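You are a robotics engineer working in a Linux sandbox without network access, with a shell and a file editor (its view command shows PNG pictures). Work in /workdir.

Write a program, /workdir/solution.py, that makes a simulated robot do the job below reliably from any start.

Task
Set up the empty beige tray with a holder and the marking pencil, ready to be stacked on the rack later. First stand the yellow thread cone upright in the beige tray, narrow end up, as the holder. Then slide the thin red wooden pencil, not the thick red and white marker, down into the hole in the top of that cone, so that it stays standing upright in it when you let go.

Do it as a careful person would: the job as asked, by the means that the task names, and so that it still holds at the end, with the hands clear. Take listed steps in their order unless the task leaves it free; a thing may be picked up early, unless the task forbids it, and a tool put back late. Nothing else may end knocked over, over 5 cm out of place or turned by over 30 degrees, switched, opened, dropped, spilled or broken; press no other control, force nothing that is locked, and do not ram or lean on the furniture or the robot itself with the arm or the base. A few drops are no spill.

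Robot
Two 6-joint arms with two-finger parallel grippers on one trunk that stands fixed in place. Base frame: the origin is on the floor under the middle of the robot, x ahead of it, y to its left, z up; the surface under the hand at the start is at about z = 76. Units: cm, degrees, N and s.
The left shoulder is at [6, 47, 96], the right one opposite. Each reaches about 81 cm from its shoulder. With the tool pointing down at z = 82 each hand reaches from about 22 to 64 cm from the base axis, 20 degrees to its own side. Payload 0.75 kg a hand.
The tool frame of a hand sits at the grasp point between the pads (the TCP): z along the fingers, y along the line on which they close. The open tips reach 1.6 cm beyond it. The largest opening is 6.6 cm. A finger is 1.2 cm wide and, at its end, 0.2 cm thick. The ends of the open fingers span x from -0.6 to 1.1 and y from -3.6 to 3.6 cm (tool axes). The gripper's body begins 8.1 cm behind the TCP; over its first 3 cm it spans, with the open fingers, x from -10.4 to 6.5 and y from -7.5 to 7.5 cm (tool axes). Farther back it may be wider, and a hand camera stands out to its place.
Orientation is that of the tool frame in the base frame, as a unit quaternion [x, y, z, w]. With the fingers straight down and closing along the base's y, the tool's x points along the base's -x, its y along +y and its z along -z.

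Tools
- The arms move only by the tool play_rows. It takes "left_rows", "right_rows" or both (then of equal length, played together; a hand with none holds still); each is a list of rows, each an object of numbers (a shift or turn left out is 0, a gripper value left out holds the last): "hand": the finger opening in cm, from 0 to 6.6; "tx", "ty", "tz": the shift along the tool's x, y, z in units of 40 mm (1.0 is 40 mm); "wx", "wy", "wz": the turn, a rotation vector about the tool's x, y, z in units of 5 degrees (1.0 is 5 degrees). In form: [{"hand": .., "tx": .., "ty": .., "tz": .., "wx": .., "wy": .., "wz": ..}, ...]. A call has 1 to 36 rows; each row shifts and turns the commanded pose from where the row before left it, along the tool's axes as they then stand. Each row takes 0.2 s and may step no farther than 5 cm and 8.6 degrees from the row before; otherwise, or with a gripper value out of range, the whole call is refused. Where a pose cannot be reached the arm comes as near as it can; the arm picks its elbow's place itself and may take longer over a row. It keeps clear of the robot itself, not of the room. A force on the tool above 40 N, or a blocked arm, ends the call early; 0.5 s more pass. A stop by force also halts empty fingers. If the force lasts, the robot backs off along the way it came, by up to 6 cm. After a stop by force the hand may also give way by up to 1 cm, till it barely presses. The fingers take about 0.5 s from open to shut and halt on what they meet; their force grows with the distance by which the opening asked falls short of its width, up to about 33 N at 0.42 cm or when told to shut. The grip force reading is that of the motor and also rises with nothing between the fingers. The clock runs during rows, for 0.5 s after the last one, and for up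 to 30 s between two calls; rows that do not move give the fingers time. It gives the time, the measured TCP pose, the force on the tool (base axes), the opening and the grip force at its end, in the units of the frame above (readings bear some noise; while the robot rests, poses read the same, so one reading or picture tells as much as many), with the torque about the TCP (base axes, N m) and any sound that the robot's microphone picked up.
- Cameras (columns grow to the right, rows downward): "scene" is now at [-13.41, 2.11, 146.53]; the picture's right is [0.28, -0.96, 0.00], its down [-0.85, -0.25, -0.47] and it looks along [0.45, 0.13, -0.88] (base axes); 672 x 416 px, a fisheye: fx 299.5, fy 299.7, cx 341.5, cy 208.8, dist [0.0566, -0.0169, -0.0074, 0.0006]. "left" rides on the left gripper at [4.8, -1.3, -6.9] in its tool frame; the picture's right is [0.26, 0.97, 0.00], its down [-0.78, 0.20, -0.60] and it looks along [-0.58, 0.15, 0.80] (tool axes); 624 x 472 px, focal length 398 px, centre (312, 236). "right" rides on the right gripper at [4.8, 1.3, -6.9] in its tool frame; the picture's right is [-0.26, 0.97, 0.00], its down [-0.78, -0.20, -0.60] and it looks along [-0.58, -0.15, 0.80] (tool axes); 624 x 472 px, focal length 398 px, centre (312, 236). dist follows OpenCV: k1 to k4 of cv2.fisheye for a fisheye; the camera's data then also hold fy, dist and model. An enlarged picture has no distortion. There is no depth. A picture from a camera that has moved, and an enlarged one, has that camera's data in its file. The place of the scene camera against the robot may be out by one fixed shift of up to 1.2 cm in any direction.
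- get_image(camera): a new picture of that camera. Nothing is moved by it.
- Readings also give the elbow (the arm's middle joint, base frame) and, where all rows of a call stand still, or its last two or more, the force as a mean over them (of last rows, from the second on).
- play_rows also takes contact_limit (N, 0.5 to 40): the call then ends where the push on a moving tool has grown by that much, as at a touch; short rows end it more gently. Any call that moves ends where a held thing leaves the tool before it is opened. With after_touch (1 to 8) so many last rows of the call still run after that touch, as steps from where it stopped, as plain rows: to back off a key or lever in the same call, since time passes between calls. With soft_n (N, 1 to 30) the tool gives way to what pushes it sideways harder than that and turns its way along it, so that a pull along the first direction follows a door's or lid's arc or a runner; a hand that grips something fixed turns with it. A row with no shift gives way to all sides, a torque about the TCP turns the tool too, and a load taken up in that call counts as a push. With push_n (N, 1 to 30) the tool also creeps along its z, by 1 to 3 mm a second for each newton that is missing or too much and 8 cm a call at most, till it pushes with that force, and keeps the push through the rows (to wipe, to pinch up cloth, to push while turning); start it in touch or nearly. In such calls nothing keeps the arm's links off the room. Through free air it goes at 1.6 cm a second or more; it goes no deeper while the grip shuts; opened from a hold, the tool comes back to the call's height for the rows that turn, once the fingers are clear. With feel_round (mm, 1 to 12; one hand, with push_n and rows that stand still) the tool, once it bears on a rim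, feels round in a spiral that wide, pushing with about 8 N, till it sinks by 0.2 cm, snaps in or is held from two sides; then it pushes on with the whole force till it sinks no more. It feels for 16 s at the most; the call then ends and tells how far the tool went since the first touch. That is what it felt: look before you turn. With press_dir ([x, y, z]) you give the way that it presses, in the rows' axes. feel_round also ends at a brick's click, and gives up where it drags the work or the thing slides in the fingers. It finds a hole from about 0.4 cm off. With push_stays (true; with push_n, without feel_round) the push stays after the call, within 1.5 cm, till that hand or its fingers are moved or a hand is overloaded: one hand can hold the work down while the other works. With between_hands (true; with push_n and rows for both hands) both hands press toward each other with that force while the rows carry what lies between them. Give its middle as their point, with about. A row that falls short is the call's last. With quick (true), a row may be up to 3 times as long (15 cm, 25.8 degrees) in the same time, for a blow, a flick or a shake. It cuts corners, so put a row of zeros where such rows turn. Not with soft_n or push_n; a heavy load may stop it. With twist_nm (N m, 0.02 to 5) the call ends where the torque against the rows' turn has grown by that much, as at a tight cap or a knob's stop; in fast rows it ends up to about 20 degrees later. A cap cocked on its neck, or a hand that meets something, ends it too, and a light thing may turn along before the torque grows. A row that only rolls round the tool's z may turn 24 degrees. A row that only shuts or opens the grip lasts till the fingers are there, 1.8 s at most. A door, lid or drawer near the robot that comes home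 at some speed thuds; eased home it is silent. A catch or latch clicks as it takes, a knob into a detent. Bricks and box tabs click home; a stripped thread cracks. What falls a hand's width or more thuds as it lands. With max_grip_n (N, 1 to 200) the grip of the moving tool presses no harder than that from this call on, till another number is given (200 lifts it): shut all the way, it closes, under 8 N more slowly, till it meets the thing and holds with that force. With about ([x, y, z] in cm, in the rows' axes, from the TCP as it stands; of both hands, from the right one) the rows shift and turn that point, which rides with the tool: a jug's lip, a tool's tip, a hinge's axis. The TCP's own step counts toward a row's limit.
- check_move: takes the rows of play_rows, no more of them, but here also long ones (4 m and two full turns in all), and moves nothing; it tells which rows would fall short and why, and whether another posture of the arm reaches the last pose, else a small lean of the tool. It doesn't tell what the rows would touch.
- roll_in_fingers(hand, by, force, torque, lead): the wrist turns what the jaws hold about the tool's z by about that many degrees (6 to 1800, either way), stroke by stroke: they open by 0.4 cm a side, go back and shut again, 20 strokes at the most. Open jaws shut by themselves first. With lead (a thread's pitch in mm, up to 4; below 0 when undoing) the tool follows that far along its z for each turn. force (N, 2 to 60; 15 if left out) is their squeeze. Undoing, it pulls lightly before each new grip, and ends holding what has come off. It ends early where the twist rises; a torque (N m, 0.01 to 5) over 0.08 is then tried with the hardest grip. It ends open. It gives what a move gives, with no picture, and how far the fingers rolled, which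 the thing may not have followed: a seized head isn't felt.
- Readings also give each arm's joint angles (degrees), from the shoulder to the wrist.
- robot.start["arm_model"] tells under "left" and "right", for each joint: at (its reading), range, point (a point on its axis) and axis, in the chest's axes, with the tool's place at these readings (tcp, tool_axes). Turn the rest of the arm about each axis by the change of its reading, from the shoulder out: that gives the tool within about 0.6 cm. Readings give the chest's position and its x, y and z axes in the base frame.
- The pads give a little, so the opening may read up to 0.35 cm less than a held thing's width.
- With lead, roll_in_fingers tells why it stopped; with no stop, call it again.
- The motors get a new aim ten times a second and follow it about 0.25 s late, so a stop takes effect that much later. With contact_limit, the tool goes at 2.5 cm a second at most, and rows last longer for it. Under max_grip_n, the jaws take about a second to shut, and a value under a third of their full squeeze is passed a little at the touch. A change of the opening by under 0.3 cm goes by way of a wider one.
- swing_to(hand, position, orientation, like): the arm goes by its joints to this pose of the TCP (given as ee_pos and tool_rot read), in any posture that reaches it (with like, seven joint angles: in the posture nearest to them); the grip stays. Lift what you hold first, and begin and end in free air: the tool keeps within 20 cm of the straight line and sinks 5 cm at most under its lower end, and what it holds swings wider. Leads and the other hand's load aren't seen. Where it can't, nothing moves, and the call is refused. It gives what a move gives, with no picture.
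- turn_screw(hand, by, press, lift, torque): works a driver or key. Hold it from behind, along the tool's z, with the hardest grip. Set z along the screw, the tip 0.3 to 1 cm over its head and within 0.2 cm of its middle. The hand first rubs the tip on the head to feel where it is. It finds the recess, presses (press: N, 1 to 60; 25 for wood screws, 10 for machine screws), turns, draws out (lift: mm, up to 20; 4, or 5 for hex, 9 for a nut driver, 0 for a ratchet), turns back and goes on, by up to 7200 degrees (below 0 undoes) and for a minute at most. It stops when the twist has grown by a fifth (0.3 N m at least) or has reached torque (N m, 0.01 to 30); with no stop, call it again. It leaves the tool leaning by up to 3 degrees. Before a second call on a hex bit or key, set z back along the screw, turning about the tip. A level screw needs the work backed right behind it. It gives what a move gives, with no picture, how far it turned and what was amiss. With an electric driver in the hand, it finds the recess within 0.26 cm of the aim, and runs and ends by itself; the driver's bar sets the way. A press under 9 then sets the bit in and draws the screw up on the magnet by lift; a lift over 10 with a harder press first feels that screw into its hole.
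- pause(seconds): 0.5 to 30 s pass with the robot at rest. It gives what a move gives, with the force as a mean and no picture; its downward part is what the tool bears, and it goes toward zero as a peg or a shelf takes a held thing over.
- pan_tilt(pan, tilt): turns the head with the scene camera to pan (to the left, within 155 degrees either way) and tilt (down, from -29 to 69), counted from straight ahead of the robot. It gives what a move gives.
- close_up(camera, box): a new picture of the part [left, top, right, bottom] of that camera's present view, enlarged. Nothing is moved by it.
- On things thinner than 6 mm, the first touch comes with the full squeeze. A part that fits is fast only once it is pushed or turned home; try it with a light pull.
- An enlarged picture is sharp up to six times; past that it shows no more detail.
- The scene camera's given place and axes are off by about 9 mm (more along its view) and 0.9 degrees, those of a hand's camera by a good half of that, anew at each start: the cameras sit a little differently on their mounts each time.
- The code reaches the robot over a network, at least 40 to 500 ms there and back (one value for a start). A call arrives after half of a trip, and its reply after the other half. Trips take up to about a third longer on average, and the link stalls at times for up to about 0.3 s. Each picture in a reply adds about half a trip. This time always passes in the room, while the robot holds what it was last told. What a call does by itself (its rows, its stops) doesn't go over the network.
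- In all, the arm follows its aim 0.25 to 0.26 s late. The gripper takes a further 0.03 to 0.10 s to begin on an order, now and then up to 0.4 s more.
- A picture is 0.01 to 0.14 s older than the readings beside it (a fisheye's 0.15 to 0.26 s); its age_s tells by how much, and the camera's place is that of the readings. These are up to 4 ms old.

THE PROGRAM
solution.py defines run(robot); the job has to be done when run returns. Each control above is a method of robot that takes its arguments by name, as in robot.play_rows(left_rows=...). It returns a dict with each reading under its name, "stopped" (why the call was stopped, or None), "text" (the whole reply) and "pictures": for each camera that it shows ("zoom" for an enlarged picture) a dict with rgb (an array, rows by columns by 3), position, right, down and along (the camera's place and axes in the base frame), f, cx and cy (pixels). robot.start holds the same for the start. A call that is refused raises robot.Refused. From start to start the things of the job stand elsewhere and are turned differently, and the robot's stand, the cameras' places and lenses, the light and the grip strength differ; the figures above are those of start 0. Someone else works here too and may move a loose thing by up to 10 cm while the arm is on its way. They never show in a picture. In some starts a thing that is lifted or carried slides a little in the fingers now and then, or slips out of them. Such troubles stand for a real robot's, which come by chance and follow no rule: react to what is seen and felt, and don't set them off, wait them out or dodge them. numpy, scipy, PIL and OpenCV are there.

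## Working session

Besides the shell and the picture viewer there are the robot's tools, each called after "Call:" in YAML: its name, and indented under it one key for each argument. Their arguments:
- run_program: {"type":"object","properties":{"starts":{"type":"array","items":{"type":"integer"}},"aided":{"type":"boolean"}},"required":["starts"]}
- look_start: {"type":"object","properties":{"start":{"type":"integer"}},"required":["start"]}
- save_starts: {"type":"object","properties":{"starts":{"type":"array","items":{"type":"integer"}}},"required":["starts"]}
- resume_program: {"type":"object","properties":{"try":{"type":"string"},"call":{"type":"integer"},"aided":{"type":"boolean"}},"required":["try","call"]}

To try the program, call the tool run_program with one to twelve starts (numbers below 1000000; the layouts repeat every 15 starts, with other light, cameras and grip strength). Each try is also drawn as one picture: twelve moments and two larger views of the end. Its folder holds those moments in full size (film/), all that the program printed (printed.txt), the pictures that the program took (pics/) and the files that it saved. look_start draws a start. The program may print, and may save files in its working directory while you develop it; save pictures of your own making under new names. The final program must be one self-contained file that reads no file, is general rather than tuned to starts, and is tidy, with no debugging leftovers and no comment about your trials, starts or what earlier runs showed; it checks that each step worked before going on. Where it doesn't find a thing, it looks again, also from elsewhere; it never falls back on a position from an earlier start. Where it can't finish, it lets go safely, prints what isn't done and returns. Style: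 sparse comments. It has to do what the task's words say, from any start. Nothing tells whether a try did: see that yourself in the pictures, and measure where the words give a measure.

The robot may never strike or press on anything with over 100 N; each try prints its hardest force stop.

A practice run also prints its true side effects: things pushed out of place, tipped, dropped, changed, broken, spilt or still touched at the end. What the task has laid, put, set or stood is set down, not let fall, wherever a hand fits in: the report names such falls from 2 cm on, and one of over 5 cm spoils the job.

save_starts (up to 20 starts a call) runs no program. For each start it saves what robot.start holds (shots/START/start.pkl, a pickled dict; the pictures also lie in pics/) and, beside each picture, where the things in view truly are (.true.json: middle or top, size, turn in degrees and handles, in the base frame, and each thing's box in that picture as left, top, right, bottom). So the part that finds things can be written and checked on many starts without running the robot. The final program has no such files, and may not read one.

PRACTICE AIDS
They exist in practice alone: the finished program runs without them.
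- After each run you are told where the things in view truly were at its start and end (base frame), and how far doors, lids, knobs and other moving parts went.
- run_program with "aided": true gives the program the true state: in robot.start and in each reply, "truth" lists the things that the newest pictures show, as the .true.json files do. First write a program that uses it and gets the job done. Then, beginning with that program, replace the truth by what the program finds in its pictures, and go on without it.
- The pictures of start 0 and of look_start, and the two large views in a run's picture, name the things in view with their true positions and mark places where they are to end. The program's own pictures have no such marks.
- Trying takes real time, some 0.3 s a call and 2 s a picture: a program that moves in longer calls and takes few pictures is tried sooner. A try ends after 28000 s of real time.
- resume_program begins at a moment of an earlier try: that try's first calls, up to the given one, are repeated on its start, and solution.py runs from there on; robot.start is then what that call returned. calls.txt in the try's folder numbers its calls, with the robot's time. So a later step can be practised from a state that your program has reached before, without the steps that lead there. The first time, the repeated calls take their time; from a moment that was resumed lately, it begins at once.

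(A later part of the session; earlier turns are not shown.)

Call:
run_program:
  starts: [1,2,3,4,5,7,8,10]
  aided: true

```text
start 1: the program ran to its end; ended at 179 s after 324 calls; force stops 0; side effects: cone tipped; picture: runs/039_start1/film.png
truly, at the start (base frame, cm): thread cone middle [30.9, -13.5, 81.8], turned 169.0 degrees; button tray middle [30.2, 4.0, 77.0], turned 7.0 degrees; pencil middle [33.5, -24.2, 76.4], turned -167.0 degrees; lamp gooseneck middle [62.8, -40.7, 92.3], turned to 0.2 degrees (shut 0.0, open -30.0); thread cone middle [53.0, 29.0, 88.2], turned 90.0 degrees; lamp button middle [56.1, -39.5, 79.7], slid to -0.0 (shut 0.0, open 0.2); marker pen middle [32.5, -48.8, 76.9], turned 90.0 degrees; gooseneck lamp middle [54.5, -39.5, 77.7], turned 90.0 degrees; pattern weight middle [51.0, -55.0, 78.2], turned 90.0 degrees; flat screwdriver middle [58.8, 35.0, 77.2], turned 92.0 degrees; pocket piece middle [51.5, -18.0, 76.0]; full bobbin middle [65.3, 45.0, 76.8], turned 90.0 degrees; empty bobbin middle [65.3, 41.8, 76.8], turned 90.0 degrees; presser foot lifter middle [75.7, -38.5, 87.8], turned to -0.0 degrees (shut 0.0, open 70.0); bobbin tray middle [67.0, 45.0, 76.8], turned 94.0 degrees; empty bobbin middle [68.7, 48.2, 76.8], turned 90.0 degrees
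truly, at the end (base frame, cm): thread cone middle [22.3, -21.3, 78.4], turned 146.0 degrees; button tray middle [30.2, 4.0, 77.0], turned 7.0 degrees; pencil middle [33.5, -24.2, 76.4], turned -167.0 degrees; marker pen middle [32.5, -48.8, 76.9], turned 90.0 degrees; thread cone middle [53.0, 29.0, 88.2], turned 90.0 degrees; lamp gooseneck middle [62.8, -40.7, 92.3], turned to 0.2 degrees (shut 0.0, open -30.0); pattern weight middle [51.0, -55.0, 78.2], turned 90.0 degrees
truly, parts that move: lamp gooseneck turns from 0 (shut) to -30 (open) degrees: 0.2 at the start, 0.2 to 0.2 on the way, 0.2 at the end; lamp button slides from 0 (shut) to 2 (open) mm: -0 at the start, -0 to -0 on the way, -0 at the end; presser foot lifter turns from 0 (shut) to 70 (open) degrees: -0 at the start, -0 to -0 on the way, -0 at the end; table drawer slides from 0 (shut) to 220 (open) mm: 0 at the start, 0 to 0 on the way, 0 at the end
Setback: the cone is not where the hand expected it
Setback: practice: the cone was tipped over
Setback: the cone is out of reach
Setback: the right arm was stopped: stopped in row 6 (right hand): the held thing left the tool; the commanded pose is now the measured one
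Setback: the cone is out of reach
Setback: the cone is out of reach
Setback: the cone is out of reach
Setback: the cone is out of reach
Not done: the cone does not stand in the tray.
Not done: the pencil does not stand in the cone.

start 2: the program ran to its end; ended at 277 s after 161 calls; force stops 0; side effects: none; picture: runs/039_start2/film.png
truly, at the start (base frame, cm): thread cone middle [34.8, -1.6, 81.8], turned 99.0 degrees; button tray middle [40.2, 10.8, 77.0], turned -177.0 degrees; pencil middle [33.2, -23.3, 76.4], turned -121.0 degrees; pocket piece middle [56.5, -18.0, 76.0]; test swatch middle [56.0, 13.0, 76.0]; marker pen middle [37.5, -45.7, 76.9], turned 90.0 degrees; pocket facing middle [56.5, -2.0, 76.0]; thread cone middle [58.0, 29.0, 88.2], turned 90.0 degrees; table drawer middle [42.7, -4.0, 66.2], slid to 0.0 (shut 0.0, open 22.0)
truly, at the end (base frame, cm): thread cone middle [40.8, 11.3, 82.2], turned -7.0 degrees; button tray middle [40.1, 11.0, 77.0], turned -177.0 degrees; pencil middle [40.8, 11.4, 85.0], turned -126.0 degrees; marker pen middle [37.5, -45.7, 76.9], turned 90.0 degrees; thread cone middle [58.0, 29.0, 88.2], turned 90.0 degrees; pattern weight middle [56.0, -55.0, 78.2], turned 90.0 degrees
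truly, parts that move: table drawer slides from 0 (shut) to 220 (open) mm: 0 at the start, 0 to 0 on the way, 0 at the end; lamp gooseneck turns from 0 (shut) to -30 (open) degrees: 0.2 at the start, 0.2 to 0.2 on the way, 0.2 at the end
Setback: the cone is not where the hand expected it
Setback: practice: the cone was tipped over
Done: the cone stands in the tray and the pencil stands in the cone.

start 3: the program ran to its end; ended at 251 s after 184 calls; force stops 0; side effects: none; picture: runs/039_start3/film.png
truly, at the start (base frame, cm): thread cone middle [42.1, -3.7, 81.8], turned 64.0 degrees; button tray middle [46.4, 15.5, 77.0], turned -141.0 degrees; pencil middle [52.0, -20.4, 76.4], turned -155.0 degrees
truly, at the end (base frame, cm): thread cone middle [45.2, 12.7, 82.2], turned -5.0 degrees; button tray middle [46.4, 15.5, 77.0], turned -141.0 degrees; pencil middle [45.4, 12.7, 85.0], turned 78.0 degrees; marker pen middle [44.5, -42.0, 76.9], turned 90.0 degrees
truly, parts that move: table drawer slides from 0 (shut) to 220 (open) mm: 0 at the start, 0 to 0 on the way, 0 at the end; lamp button slides from 0 (shut) to 2 (open) mm: -0 at the start, -0 to -0 on the way, -0 at the end; lamp gooseneck turns from 0 (shut) to -30 (open) degrees: 0.2 at the start, 0.2 to 0.2 on the way, 0.2 at the end; presser foot lifter turns from 0 (shut) to 70 (open) degrees: -0 at the start, -0 to -0 on the way, -0 at the end; presser foot slides from -1 (shut) to 11 (open) mm: 0.1 at the start, 0.1 to 0.1 on the way, 0.1 at the end; needle bar slides from 0 (shut) to 31 (open) mm: 0 at the start, 0 to 0 on the way, 0 at the end
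Setback: practice: the cone was tipped over
Setback: the cone has left the fingers
Setback: the cone has slid in the fingers
Done: the cone stands in the tray and the pencil stands in the cone.

start 4: the program ran to its end; ended at 240 s after 165 calls; force stops 0; side effects: none; picture: runs/039_start4/film.png
truly, at the start (base frame, cm): thread cone middle [40.0, -21.8, 81.8], turned -114.0 degrees; button tray middle [34.3, -2.8, 77.0], turned 140.0 degrees; pencil middle [43.2, -33.6, 76.4], turned 151.0 degrees; lamp gooseneck middle [67.8, -45.7, 92.3], turned to 0.2 degrees (shut 0.0, open -30.0); thread cone middle [58.0, 24.0, 88.2], turned 90.0 degrees; lamp button middle [61.1, -44.5, 79.7], slid to -0.0 (shut 0.0, open 0.2); gooseneck lamp middle [59.5, -44.5, 77.7], turned 90.0 degrees; pocket piece middle [56.5, -23.0, 76.0]; marker pen middle [37.5, -61.3, 76.9], turned 90.0 degrees
truly, at the end (base frame, cm): thread cone middle [35.7, -5.9, 82.2], turned 35.0 degrees; button tray middle [34.3, -2.9, 77.0], turned 139.0 degrees; pencil middle [35.5, -6.0, 85.0], turned 18.0 degrees; marker pen middle [37.5, -61.3, 76.9], turned 90.0 degrees; lamp gooseneck middle [67.8, -45.7, 92.3], turned to 0.2 degrees (shut 0.0, open -30.0)
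truly, parts that move: lamp gooseneck turns from 0 (shut) to -30 (open) degrees: 0.2 at the start, 0.2 to 0.2 on the way, 0.2 at the end; lamp button slides from 0 (shut) to 2 (open) mm: -0 at the start, -0 to -0 on the way, -0 at the end; table drawer slides from 0 (shut) to 220 (open) mm: 0 at the start, 0 to 0 on the way, 0 at the end; presser foot lifter turns from 0 (shut) to 70 (open) degrees: -0 at the start, -0 to -0 on the way, -0 at the end; presser foot slides from -1 (shut) to 11 (open) mm: 0.1 at the start, 0.1 to 0.1 on the way, 0.1 at the end; needle bar slides from 0 (shut) to 31 (open) mm: 0 at the start, 0 to 0 on the way, 0 at the end; lamp head turns from 0 (shut) to 40 (open) degrees: 0 at the start, 0 to 0 on the way, 0 at the end
Setback: practice: the cone was tipped over
Done: the cone stands in the tray and the pencil stands in the cone.

start 5: the program ran to its end; ended at 268 s after 227 calls; force stops 0; side effects: none; picture: runs/039_start5/film.png
truly, at the start (base frame, cm): thread cone middle [26.5, -15.8, 81.8], turned 59.0 degrees; button tray middle [31.1, 4.0, 77.0], turned 76.0 degrees; pencil middle [23.0, -33.9, 76.4], turned 82.0 degrees; thread cone middle [53.0, 24.0, 88.2], turned 90.0 degrees; full bobbin middle [65.3, 40.0, 76.8], turned 90.0 degrees; empty bobbin middle [65.3, 36.8, 76.8], turned 90.0 degrees; bobbin tray middle [67.0, 40.0, 76.8], turned 94.0 degrees; empty bobbin middle [68.7, 43.2, 76.8], turned 90.0 degrees; full bobbin middle [68.7, 40.0, 76.8], turned 90.0 degrees; full bobbin middle [68.7, 36.8, 76.8], turned 90.0 degrees
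truly, at the end (base frame, cm): thread cone middle [30.9, 4.1, 82.2], turned -94.0 degrees; button tray middle [31.2, 4.2, 77.0], turned 76.0 degrees; pencil middle [31.0, 4.1, 85.0], turned 163.0 degrees; marker pen middle [32.5, -52.8, 76.9], turned 90.0 degrees; lamp gooseneck middle [62.8, -45.7, 92.3], turned to 0.2 degrees (shut 0.0, open -30.0); pattern weight middle [51.0, -60.0, 78.2], turned 90.0 degrees; lamp button middle [56.1, -44.5, 79.7], slid to -0.0 (shut 0.0, open 0.2); thread cone middle [53.0, 24.0, 88.2], turned 90.0 degrees; gooseneck lamp middle [54.5, -44.5, 77.7], turned 90.0 degrees
truly, parts that move: lamp gooseneck turns from 0 (shut) to -30 (open) degrees: 0.2 at the start, 0.2 to 0.2 on the way, 0.2 at the end; lamp button slides from 0 (shut) to 2 (open) mm: -0 at the start, -0 to -0 on the way, -0 at the end; presser foot lifter turns from 0 (shut) to 70 (open) degrees: -0 at the start, -0 to -0 on the way, -0 at the end
Setback: the cone is not where the hand expected it
Setback: practice: the cone was tipped over
Done: the cone stands in the tray and the pencil stands in the cone.

start 7: the program ran to its end; ended at 274 s after 189 calls; force stops 0; side effects: none; picture: runs/039_start7/film.png
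truly, at the start (base frame, cm): thread cone middle [40.5, -5.2, 81.8], turned 18.0 degrees; button tray middle [41.9, 14.3, 77.0], turned 88.0 degrees; pencil middle [50.1, -31.8, 76.4], turned 178.0 degrees; thread cone middle [63.0, 24.0, 88.2], turned 90.0 degrees; test swatch middle [61.0, 8.0, 76.0]
truly, at the end (base frame, cm): thread cone middle [41.0, 14.3, 82.2], turned -65.0 degrees; button tray middle [41.7, 14.1, 77.0], turned 88.0 degrees; pencil middle [41.1, 14.2, 85.0], turned -170.0 degrees; marker pen middle [42.5, -48.3, 76.9], turned 90.0 degrees
truly, parts that move: table drawer slides from 0 (shut) to 220 (open) mm: 0 at the start, 0 to 0 on the way, 0 at the end; lamp gooseneck turns from 0 (shut) to -30 (open) degrees: 0.2 at the start, 0.2 to 0.2 on the way, 0.2 at the end; lamp button slides from 0 (shut) to 2 (open) mm: -0 at the start, -0 to -0 on the way, -0 at the end; presser foot slides from -1 (shut) to 11 (open) mm: 0.1 at the start, 0.1 to 0.1 on the way, 0.1 at the end; lamp head turns from 0 (shut) to 40 (open) degrees: 0 at the start, 0 to 0 on the way, 0 at the end
Setback: practice: the cone was tipped over
Setback: the pencil is not where the hand expected it
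Done: the cone stands in the tray and the pencil stands in the cone.

start 8: the program ran to its end; ended at 268 s after 177 calls; force stops 0; side effects: none; picture: runs/039_start8/film.png
truly, at the start (base frame, cm): thread cone middle [33.1, -17.1, 81.8], turned 158.0 degrees; button tray middle [33.7, 7.1, 77.0], turned 83.0 degrees; pencil middle [39.7, -36.6, 76.4], turned -27.0 degrees; pocket facing middle [51.5, 3.0, 76.0]; pocket piece middle [51.5, -13.0, 76.0]; test swatch middle [51.0, 18.0, 76.0]; lamp gooseneck middle [62.8, -35.7, 92.3], turned to 0.2 degrees (shut 0.0, open -30.0); marker pen middle [32.5, -51.1, 76.9], turned 90.0 degrees
truly, at the end (base frame, cm): thread cone middle [33.5, 7.5, 82.2], turned -5.0 degrees; button tray middle [33.8, 7.3, 77.0], turned 82.0 degrees; pencil middle [33.6, 7.6, 85.0], turned -118.0 degrees; marker pen middle [32.5, -51.1, 76.9], turned 90.0 degrees; thread cone middle [53.0, 34.0, 88.2], turned 90.0 degrees; pattern weight middle [51.0, -50.0, 78.2], turned 90.0 degrees; lamp gooseneck middle [62.8, -35.7, 92.3], turned to 0.2 degrees (shut 0.0, open -30.0); pattern weight middle [53.0, -62.0, 78.2], turned 90.0 degrees
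truly, parts that move: lamp gooseneck turns from 0 (shut) to -30 (open) degrees: 0.2 at the start, 0.2 to 0.2 on the way, 0.2 at the end; lamp button slides from 0 (shut) to 2 (open) mm: -0 at the start, -0 to -0 on the way, -0 at the end; presser foot lifter turns from 0 (shut) to 70 (open) degrees: -0 at the start, -0 to -0 on the way, -0 at the end
Setback: the cone has been moved
Setback: the cone has slid in the fingers
Done: the cone stands in the tray and the pencil stands in the cone.

start 10: the program ran to its end; ended at 254 s after 175 calls; force stops 0; side effects: none; picture: runs/039_start10/film.png
truly, at the start (base frame, cm): thread cone middle [48.7, -30.4, 81.8], turned 105.0 degrees; button tray middle [38.5, -4.2, 77.0], turned -27.0 degrees; pencil middle [39.5, -41.9, 76.4], turned 38.0 degrees; thread cone middle [58.0, 29.0, 88.2], turned 90.0 degrees; lamp gooseneck middle [67.8, -40.7, 92.3], turned to 0.2 degrees (shut 0.0, open -30.0); full bobbin middle [70.3, 45.0, 76.8], turned 90.0 degrees; empty bobbin middle [70.3, 41.8, 76.8], turned 90.0 degrees; bobbin tray middle [72.0, 45.0, 76.8], turned 94.0 degrees; lamp button middle [61.1, -39.5, 79.7], slid to -0.0 (shut 0.0, open 0.2); empty bobbin middle [73.7, 48.2, 76.8], turned 90.0 degrees; full bobbin middle [73.7, 45.0, 76.8], turned 90.0 degrees; full bobbin middle [73.7, 41.8, 76.8], turned 90.0 degrees; gooseneck lamp middle [59.5, -39.5, 77.7], turned 90.0 degrees; pattern weight middle [56.0, -55.0, 78.2], turned 90.0 degrees
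truly, at the end (base frame, cm): thread cone middle [36.9, -4.6, 82.2], turned -64.0 degrees; button tray middle [38.5, -4.1, 77.0], turned -27.0 degrees; pencil middle [37.1, -4.7, 85.0], turned 177.0 degrees; marker pen middle [37.5, -66.8, 76.9], turned 90.0 degrees; thread cone middle [58.0, 29.0, 88.2], turned 90.0 degrees
truly, parts that move: lamp gooseneck turns from 0 (shut) to -30 (open) degrees: 0.2 at the start, 0.2 to 0.2 on the way, 0.2 at the end; lamp button slides from 0 (shut) to 2 (open) mm: -0 at the start, -0 to -0 on the way, -0 at the end; presser foot lifter turns from 0 (shut) to 70 (open) degrees: -0 at the start, -0 to -0 on the way, -0 at the end; table drawer slides from 0 (shut) to 220 (open) mm: 0 at the start, 0 to 0 on the way, 0 at the end; presser foot slides from -1 (shut) to 11 (open) mm: 0.1 at the start, 0.1 to 0.1 on the way, 0.1 at the end; lamp head turns from 0 (shut) to 40 (open) degrees: 0 at the start, 0 to 0 on the way, 0 at the end
Setback: practice: the cone was tipped over
Setback: the cone has slid in the fingers
Setback: the pencil is not where the hand expected it
Done: the cone stands in the tray and the pencil stands in the cone.
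```

```bash
cd /workdir && ./build final && cmp solution.py final_v3.py; grep -v "^ *[0-9]* *[0-9.]* *? " runs/039_start1/log.txt | sed -n 20,140p | cut -c1-230; grep -c "? " runs/039_start1/log.txt; grep "? " runs/039_start1/log.txt | cut -c1-260 | sed -n '1,6p;40,46p;100,104p'
```

```text
1366 solution.py
 15  20.1     > r n10   p[25.96, -20.57, 100.11] F[3.0, 0.8, -9.6] w6.62 g0.0 q[53, -21, 0, 127, 0, 46, 0]   
 15  20.1 survey()
 16  24.4     > r n18   p[27.78, -50.0, 112.14] F[-7.5, 3.5, -11.0] w6.62 g0.1 q[-10, -25, 0, 103, 2, 102, -2]   
 18  24.4   find_cone -> Rod([ 25.86 -18.68  76.24],[0. 0. 1.],tilt 0.0)
 19  24.4   find_tray -> (Tray([30.4  5.2 76. ],6),0.61)
 20  24.4 take_cone(Grasp(right,h7.4,side[0.57 0.82 0.  ],p165,f0.0,roll0.0))
 21  27.7     > r n3 6.6 {'max_grip_n': 16} p[27.81, -50.04, 112.22] F[-6.3, 0.5, -8.3] w6.62 g0.0 q[-10, -25, 0, 103, 2, 102, -2]   
 22  31.5     > r n15   p[24.58, -21.27, 99.71] F[-6.5, -9.1, -3.1] w6.62 g0.0 q[54, -15, 0, 120, 0, 62, 0]   
 23  33.0     > r n4   p[24.79, -20.24, 93.42] F[2.2, 0.9, 6.5] w6.62 g0.0 q[55, -10, 0, 128, 0, 47, 0]   
 24  33.9     > r n1   p[24.45, -20.62, 92.78] F[1.0, 2.3, 7.0] w6.62 g0.3 q[55, -10, 0, 129, 0, 46, 0]   
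 25  33.9   track_cone -> Rod([ 25.12 -20.08  75.59],[0.04 0.01 1.  ],tilt 2.4)
 26  33.9   find_cone -> Rod([ 25.87 -18.69  76.23],[0. 0. 1.],tilt 0.0)
 26  33.9 calibrate([-0.44 -1.32 -0.66])
 27  36.1     > r n2   p[23.88, -22.03, 91.34] F[7.6, 11.4, -0.3] w6.62 g0.0 q[54, -10, 0, 132, 0, 45, -1]   
 28  37.0     > r n1   p[23.98, -22.03, 92.13] F[6.9, 12.6, 0.7] w6.62 g0.0 q[54, -12, 0, 132, 0, 44, -1]   
 29  37.0   track_cone -> Rod([ 25.11 -20.14  75.55],[0.05 0.02 1.  ],tilt 3.2)
 30  39.3     > r n6   p[24.92, -20.75, 88.2] F[0.3, 2.3, 7.2] w6.62 g0.0 q[54, -5, 0, 134, 0, 34, -2]   
 31  40.4     > r n2   p[24.83, -20.94, 87.24] F[0.3, 0.4, 7.3] w6.62 g0.1 q[54, -3, 0, 134, 0, 34, -1]   
 32  40.4   track_cone -> Rod([ 25.38 -20.16  75.72],[0.05 0.02 1.  ],tilt 2.9)
 33  42.5     > r n5   p[25.58, -20.17, 83.35] F[-2.3, -0.8, 5.9] w6.62 g0.0 q[54, 5, 0, 134, 0, 26, -1]   
 34  42.5   track_cone -> Rod([ 25.54 -20.13  75.86],[0.04 0.02 1.  ],tilt 2.8)
 35  45.0       T thread cone ([25.6, -19.2, 81.8], 167.0, 0)
 35  45.0     > r n3 0.0  p[25.78, -20.18, 83.25] F[1.8, -0.2, 6.9] w4.75 g16.5 q[54, 5, 0, 134, 0, 26, -2]   
 36  45.0   track_cone -> Rod([ 25.89 -20.22  75.89],[0.04 0.02 1.  ],tilt 2.8)
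 36  45.0 INJECT topple
 37  46.4       T thread cone ([25.2, -19.8, 83.5], 167.0, 1)
 37  46.4     > r n2   p[25.27, -20.66, 85.0] F[-1.7, 0.4, -12.7] w4.75 g16.9 q[54, 2, 0, 133, 0, 32, -2]   
 38  48.9       T thread cone ([25.5, -18.1, 85.8], 163.0, 42)
 38  48.9     > r n9   p[25.73, -20.04, 86.34] F[4.0, 1.3, 8.2] w4.75 g16.3 q[53, 2, 0, 159, -1, -38, 0]   
 39  50.2       T thread cone ([25.4, -18.1, 83.7], 163.0, 42)
 39  50.2     > r n3   p[25.67, -20.09, 84.19] F[2.0, -0.4, 8.2] w4.75 g16.2 q[54, 10, 0, 159, 0, -45, -1]   
 40  51.7       T thread cone ([22.6, -21.5, 78.4], 141.0, 96)
 40  51.7     > r n3 6.6  p[25.64, -20.12, 84.13] F[0.5, 1.6, 3.6] w6.57 g0.1 q[54, 10, 0, 159, 0, -46, -1]   
 41  53.8     > r n7   p[24.13, -22.26, 90.69] F[8.5, 8.8, -10.6] w6.57 g0.0 q[53, -17, 0, 162, -2, -21, 1]   
 41  53.8 PRINT Setback: practice: the cone was tipped over
 41  53.8 let_go()
 42  56.2     > r n8   p[20.93, -26.57, 97.27] F[2.2, 4.4, -12.2] w6.57 g0.0 q[54, -49, 0, 162, 1, 12, -2]   
 42  56.2 survey()
 43  61.5     > r n23   p[27.94, -50.07, 112.1] F[-8.5, 3.4, -11.0] w6.57 g0.0 q[-9, -25, 0, 103, 2, 102, -2]   
 45  61.5   find_cone -> Rod([ 26.33 -17.47  79.3 ],[-0.62 -0.78 -0.04],tilt 92.5)
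 46  61.5   find_tray -> (Tray([30.   3.8 76. ],6),0.62)
 86  61.5 clear_spot(right)
 86  61.5   clear_spot -> [ 38. -13.  76.]
 86  61.5 clear_spot(left)
 86  61.5   clear_spot -> [41.  43.5 76. ]
 86  61.5 PRINT Setback: the cone is out of reach
 86  61.5 let_go()
 86  61.5 survey()
 88  61.5   find_cone -> Rod([ 25.68 -17.12  80.52],[-0.52 -0.83 -0.22],tilt 102.5)
 89  61.5   find_tray -> (Tray([30.   3.8 76. ],6),0.62)
103  61.5 clear_spot(right)
103  61.5   clear_spot -> [ 38. -13.  76.]
120  61.5 take_cone(Grasp(right,h6.8,side[-0.17  0.1  -0.98],p70,f0,roll174))
121  83.2     > r n3 6.6 {'max_grip_n': 16} p[28.03, -50.16, 112.3] F[-1.8, 1.9, -2.0] w6.57 g0.2 q[-9, -24, 0, 102, 2, 103, -2]   
122  91.2     > r n36   p[24.87, -26.1, 101.24] F[-7.6, -9.0, -4.2] w6.57 g0.0 q[42, -8, 0, 109, 8, 88, 139]   
123  93.5     > r n8   p[24.43, -23.05, 99.77] F[-8.8, -9.4, -2.5] w6.57 g0.0 q[46, -3, 0, 106, 9, 87, 158]   
124  95.4     > r n6   p[24.57, -22.01, 88.71] F[1.5, 2.9, 6.8] w6.57 g0.1 q[47, 6, 0, 118, 11, 65, 154]   
125  96.3     > r n1   p[24.4, -22.57, 88.29] F[0.7, 2.1, 6.7] w6.57 g0.1 q[47, 7, 0, 119, 11, 65, 154]   
126  96.3   track_cone -> Rod([ 25.68 -17.53  78.99],[-0.64 -0.77 -0.1 ],tilt 95.7)
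127  96.3   find_cone -> Rod([ 25.76 -17.14  80.38],[-0.53 -0.82 -0.2 ],tilt 101.7)
127  96.3 calibrate([-0.78  0.   -0.73])
128  99.2     > r n2   p[23.77, -22.77, 87.47] F[1.9, 1.0, 7.2] w6.57 g0.0 q[47, 7, 0, 121, 11, 63, 153]   
129  99.2   track_cone -> Rod([ 25.79 -17.55  78.98],[-0.64 -0.77 -0.1 ],tilt 95.6)
130 101.5     > r n6   p[22.53, -22.76, 82.78] F[2.9, 1.5, 7.1] w6.57 g0.0 q[49, 12, 0, 125, 12, 53, 152]   
131 101.5   track_cone -> Rod([ 26.1  -17.59  79.04],[-0.64 -0.77 -0.09],tilt 95.2)
132 103.1     > r n5   p[22.36, -22.72, 81.27] F[2.1, 2.1, 6.0] w6.57 g0.0 q[50, 14, 0, 126, 12, 50, 152]  SHORT 
133 104.0     > r n3   p[22.35, -22.77, 81.18] F[2.7, 2.2, 5.9] w6.57 g0.1 q[50, 14, 0, 126, 12, 50, 152]  SHORT 
134 104.9     > r n3   p[22.33, -22.79, 81.16] F[2.3, 2.4, 6.4] w6.57 g0.0 q[50, 14, 0, 126, 12, 50, 152]  SHORT 
135 104.9   track_cone -> Rod([ 26.12 -17.62  78.98],[-0.64 -0.77 -0.09],tilt 95.0)
136 106.2     > r n3   p[22.31, -22.81, 81.14] F[2.2, 1.0, 6.0] w6.57 g0.0 q[50, 14, 0, 126, 12, 50, 152]  SHORT 
137 107.0     > r n3   p[22.3, -22.81, 81.14] F[1.8, 0.9, 5.5] w6.57 g0.0 q[50, 14, 0, 126, 12, 50, 152]  SHORT 
138 108.0     > r n3   p[22.27, -22.81, 81.12] F[1.3, -0.2, 6.5] w6.57 g0.1 q[50, 14, 0, 126, 12, 50, 152]  SHORT 
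139 108.0   track_cone -> Rod([ 26.16 -17.63  79.  ],[-0.64 -0.77 -0.09],tilt 95.0)
140 109.2     > r n3   p[22.25, -22.83, 81.1] F[1.4, 0.6, 5.7] w6.57 g0.0 q[50, 14, 0, 126, 12, 50, 152]  SHORT 
141 110.1     > r n3   p[22.21, -22.82, 81.08] F[1.4, -0.8, 5.7] w6.57 g0.0 q[50, 14, 0, 126, 12, 50, 152]  SHORT 
142 111.0     > r n3   p[22.2, -22.82, 81.07] F[0.4, -0.3, 5.5] w6.57 g0.0 q[50, 14, 0, 126, 12, 50, 152]  SHORT 
143 113.1       T thread cone ([22.1, -21.1, 78.4], 143.0, 96)
143 113.1     > r n3 0.0  p[22.18, -22.92, 80.94] F[-3.8, -6.7, 1.5] w4.44 g16.3 q[50, 14, 0, 126, 12, 50, 152]   
144 113.1   track_cone -> Rod([ 25.54 -17.03  79.03],[-0.61 -0.79 -0.09],tilt 95.1)
144 113.1 carry_cone(Rod([ 42.06 -14.14  79.6 ],[-0.97  0.23 -0.1 ],tilt 95.7))
145 115.4       T thread cone ([22.3, -21.3, 78.4], 146.0, 96)
145 115.4     > r n6   p[21.86, -23.25, 83.04] F[-0.9, -3.9, 5.4] w1.38 g0.1 q[50, 11, 0, 126, 11, 55, 155] stopped in row 6 (right hand): the held thing left the tool; the commanded pose is now the measured one  
145 115.4 PRINT Setback: the right arm was stopped: stopped in row 6 (right hand): the held thing left the tool; the commanded pose is now the measured one
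145 115.4 let_go()
146 116.7     > r n3   p[21.91, -23.15, 82.94] F[-2.3, -3.6, 2.7] w0.0 g21.6 q[50, 11, 0, 126, 11, 54, 154]   
147 118.3     > r n3 6.6  p[21.88, -23.13, 82.92] F[-3.3, -4.3, 2.6] w6.58 g0.1 q[50, 11, 0, 126, 11, 54, 154]   
148 121.0     > r n10   p[23.72, -23.05, 92.52] F[0.0, 0.9, -9.4] w6.58 g0.1 q[48, 3, 0, 115, 9, 75, 159]   
148 121.0 survey()
149 122.5     > r n4   p[23.86, -23.02, 99.94] F[0.3, -0.4, -9.4] w6.58 g0.1 q[48, -2, 0, 106, 8, 89, 161]   
150 130.4     > r n36   p[27.36, -46.53, 110.17] F[1.2, 1.2, -9.6] w6.58 g0.0 q[-2, -26, 0, 107, 3, 101, 20]   
151 132.9     > r n9   p[27.57, -50.15, 112.02] F[-7.8, 2.4, -9.5] w6.58 g0.2 q[-10, -26, 0, 103, 2, 102, -2]   
152 133.9     > r n1   p[27.86, -50.09, 112.14] F[-7.9, -0.1, -7.6] w6.58 g0.0 q[-8, -25, 0, 103, 0, 102, 0]   
154 133.9   find_cone -> Rod([ 24.82 -16.93  79.3 ],[-0.54 -0.84 -0.05],tilt 92.9)
155 133.9   find_tray -> (Tray([29.2  3.8 76. ],6),0.61)
195 133.9 clear_spot(right)
195 133.9   clear_spot -> [ 37. -13.  76.]
195 133.9 clear_spot(left)
195 133.9   clear_spot -> [41.  43.5 76. ]
195 133.9 PRINT Setback: the cone is out of reach
195 133.9 let_go()
195 133.9 survey()
197 133.9   find_cone -> Rod([ 24.56 -16.82  79.76],[-0.49 -0.86 -0.14],tilt 98.0)
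198 133.9   find_tray -> (Tray([29.2  3.8 76. ],6),0.61)
238 133.9 clear_spot(right)
238 133.9   clear_spot -> [ 37. -13.  76.]
238 133.9 clear_spot(left)
238 133.9   clear_spot -> [41.  43.5 76. ]
238 133.9 PRINT Setback: the cone is out of reach
238 133.9 let_go()
238 133.9 survey()
240 133.9   find_cone -> Rod([ 24.58 -16.82  79.74],[-0.49 -0.86 -0.14],tilt 97.9)
241 133.9   find_tray -> (Tray([29.2  3.8 76. ],6),0.61)
281 133.9 clear_spot(right)
281 133.9   clear_spot -> [ 37. -13.  76.]
281 133.9 clear_spot(left)
281 133.9   clear_spot -> [41.  43.5 76. ]
281 133.9 PRINT Setback: the cone is out of reach
281 133.9 let_go()
281 133.9 survey()
283 133.9   find_cone -> Rod([ 24.51 -16.82  79.81],[-0.49 -0.86 -0.14],tilt 98.3)
284 133.9   find_tray -> (Tray([29.2  3.8 76. ],6),0.61)
230
 47  61.5     ? right hand would fall short: row 18, 19, 20, 21, 22 (row 18: the arm would meet the robot's body; short by 0.5 cm and 0.0 degrees; another posture of the arm reaches the last pose)
 48  61.5     ? right hand would fall short: row 7, 8, 9, 10, 11, 12, 13, 14, 15, 16, 17, 18, 19, 20, 21, 22, 23, 24, 25, 26, 27, 28, 29, 30, 31, 32, 33, 34, 35 (row 7: joint 6 at its end (1 is at the shoulder); shor
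 49  61.5     ? right hand would fall short: row 7, 8, 9, 10, 11, 12, 13, 14, 15, 19, 20, 21, 22, 23 (row 7: joint 6 at its end (1 is at the shoulder); short by 2.2 cm and 19.0 degrees; another posture of the arm rea
 50  61.5     ? right hand would fall short: row 18, 19, 20, 21, 22, 23 (row 18: the arm would meet the robot's body; short by 0.5 cm and 0.0 degrees; another posture of the arm reaches the last pose)
 51  61.5     ? right hand would fall short: row 19, 20, 21, 22 (row 19: the arm would meet the robot's body; short by 0.9 cm and 0.0 degrees; another posture of the arm reaches the last pose)
 52  61.5     ? right hand would fall short: row 7, 8, 9, 10, 11, 12, 13, 14, 15, 16, 17, 18, 19, 20, 21, 22, 23, 24, 25, 26, 27, 28, 29, 30, 31, 32, 33, 34, 35 (row 7: joint 6 at its end (1 is at the shoulder); shor
 86  61.5     ? right hand would fall short: row 18, 19, 20, 21, 22, 23, 25, 26, 27, 28, 29, 30, 31, 32, 33, 34, 35 (row 18: the arm would meet the robot's body; short by 1.3 cm and 0.0 degrees; no clear posture reac
 90  61.5     ? right hand would fall short: row 7, 8, 9, 10, 11, 12, 13, 14, 15, 16, 17, 18, 19, 20, 21, 22, 23, 24, 25, 26, 27, 28, 29, 30, 31, 32, 33, 34, 35 (row 7: joint 6 at its end (1 is at the shoulder); shor
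 91  61.5     ? right hand would fall short: row 7, 8, 9, 10, 11, 12, 13, 14, 15, 16, 19, 20, 21, 22, 23, 24, 25, 26, 27, 28, 29, 30, 31, 32, 33, 34, 35 (row 7: joint 6 at its end (1 is at the shoulder); short by 2.9
 92  61.5     ? right hand would fall short: row 7, 8, 9, 10, 11, 12, 13, 14, 15, 16, 17, 18, 19, 20, 21, 22, 23, 24, 25, 26, 27, 28, 29, 30, 31, 32, 33, 34, 35 (row 7: joint 6 at its end (1 is at the shoulder); shor
 93  61.5     ? right hand would fall short: row 7, 8, 9, 10, 11, 12, 13, 14, 15, 16, 19, 20, 21, 22, 23, 24, 25, 26, 27, 28, 29, 30, 31, 32, 33, 34, 35 (row 7: joint 6 at its end (1 is at the shoulder); short by 2.9
 94  61.5     ? right hand would fall short: row 7, 8, 9, 10, 11, 12, 13, 14, 15, 16, 17, 18, 19, 20, 21, 22, 23, 24, 25, 26, 27, 28, 29, 30, 31, 32, 33, 34, 35 (row 7: joint 6 at its end (1 is at the shoulder); shor
 95  61.5     ? right hand would fall short: row 7, 8, 9, 10, 11, 12, 13, 14, 15, 16, 19, 20, 21, 22, 23, 24, 25, 26, 27, 28, 29, 30, 31, 32, 33, 34, 35 (row 7: joint 6 at its end (1 is at the shoulder); short by 2.9
185 133.9     ? right hand would fall short: row 7, 8, 9, 10, 11, 12, 13, 14, 15, 18, 19, 20, 21, 22, 23, 24, 25, 26, 27, 28, 29, 30, 31, 32, 33, 34, 35 (row 7: joint 6 at its end (1 is at the shoulder); short by 2.8
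186 133.9     ? right hand would fall short: row 17, 18, 19, 20, 21, 22, 23 (row 17: the arm would meet the robot's body; short by 0.9 cm and 0.0 degrees; another posture of the arm reaches the last pose)
187 133.9     ? right hand would fall short: row 18, 19, 20, 21, 22 (row 18: the arm would meet the robot's body; short by 1.1 cm and 0.0 degrees; another posture of the arm reaches the last pose)
188 133.9     ? right hand would fall short: row 7, 8, 9, 10, 11, 12, 13, 14, 15, 16, 17, 18, 19, 20, 21, 22, 23, 24, 25, 26, 27, 28, 29, 30, 31, 32, 33, 34, 35 (row 7: joint 6 at its end (1 is at the shoulder); shor
189 133.9     ? right hand would fall short: row 7, 8, 9, 10, 11, 12, 13, 14, 15, 16, 17, 18, 19, 20, 21, 22, 23, 24, 25, 26, 27, 28, 29, 30, 31, 32, 33, 34, 35 (row 7: joint 6 at its end (1 is at the shoulder); shor
```

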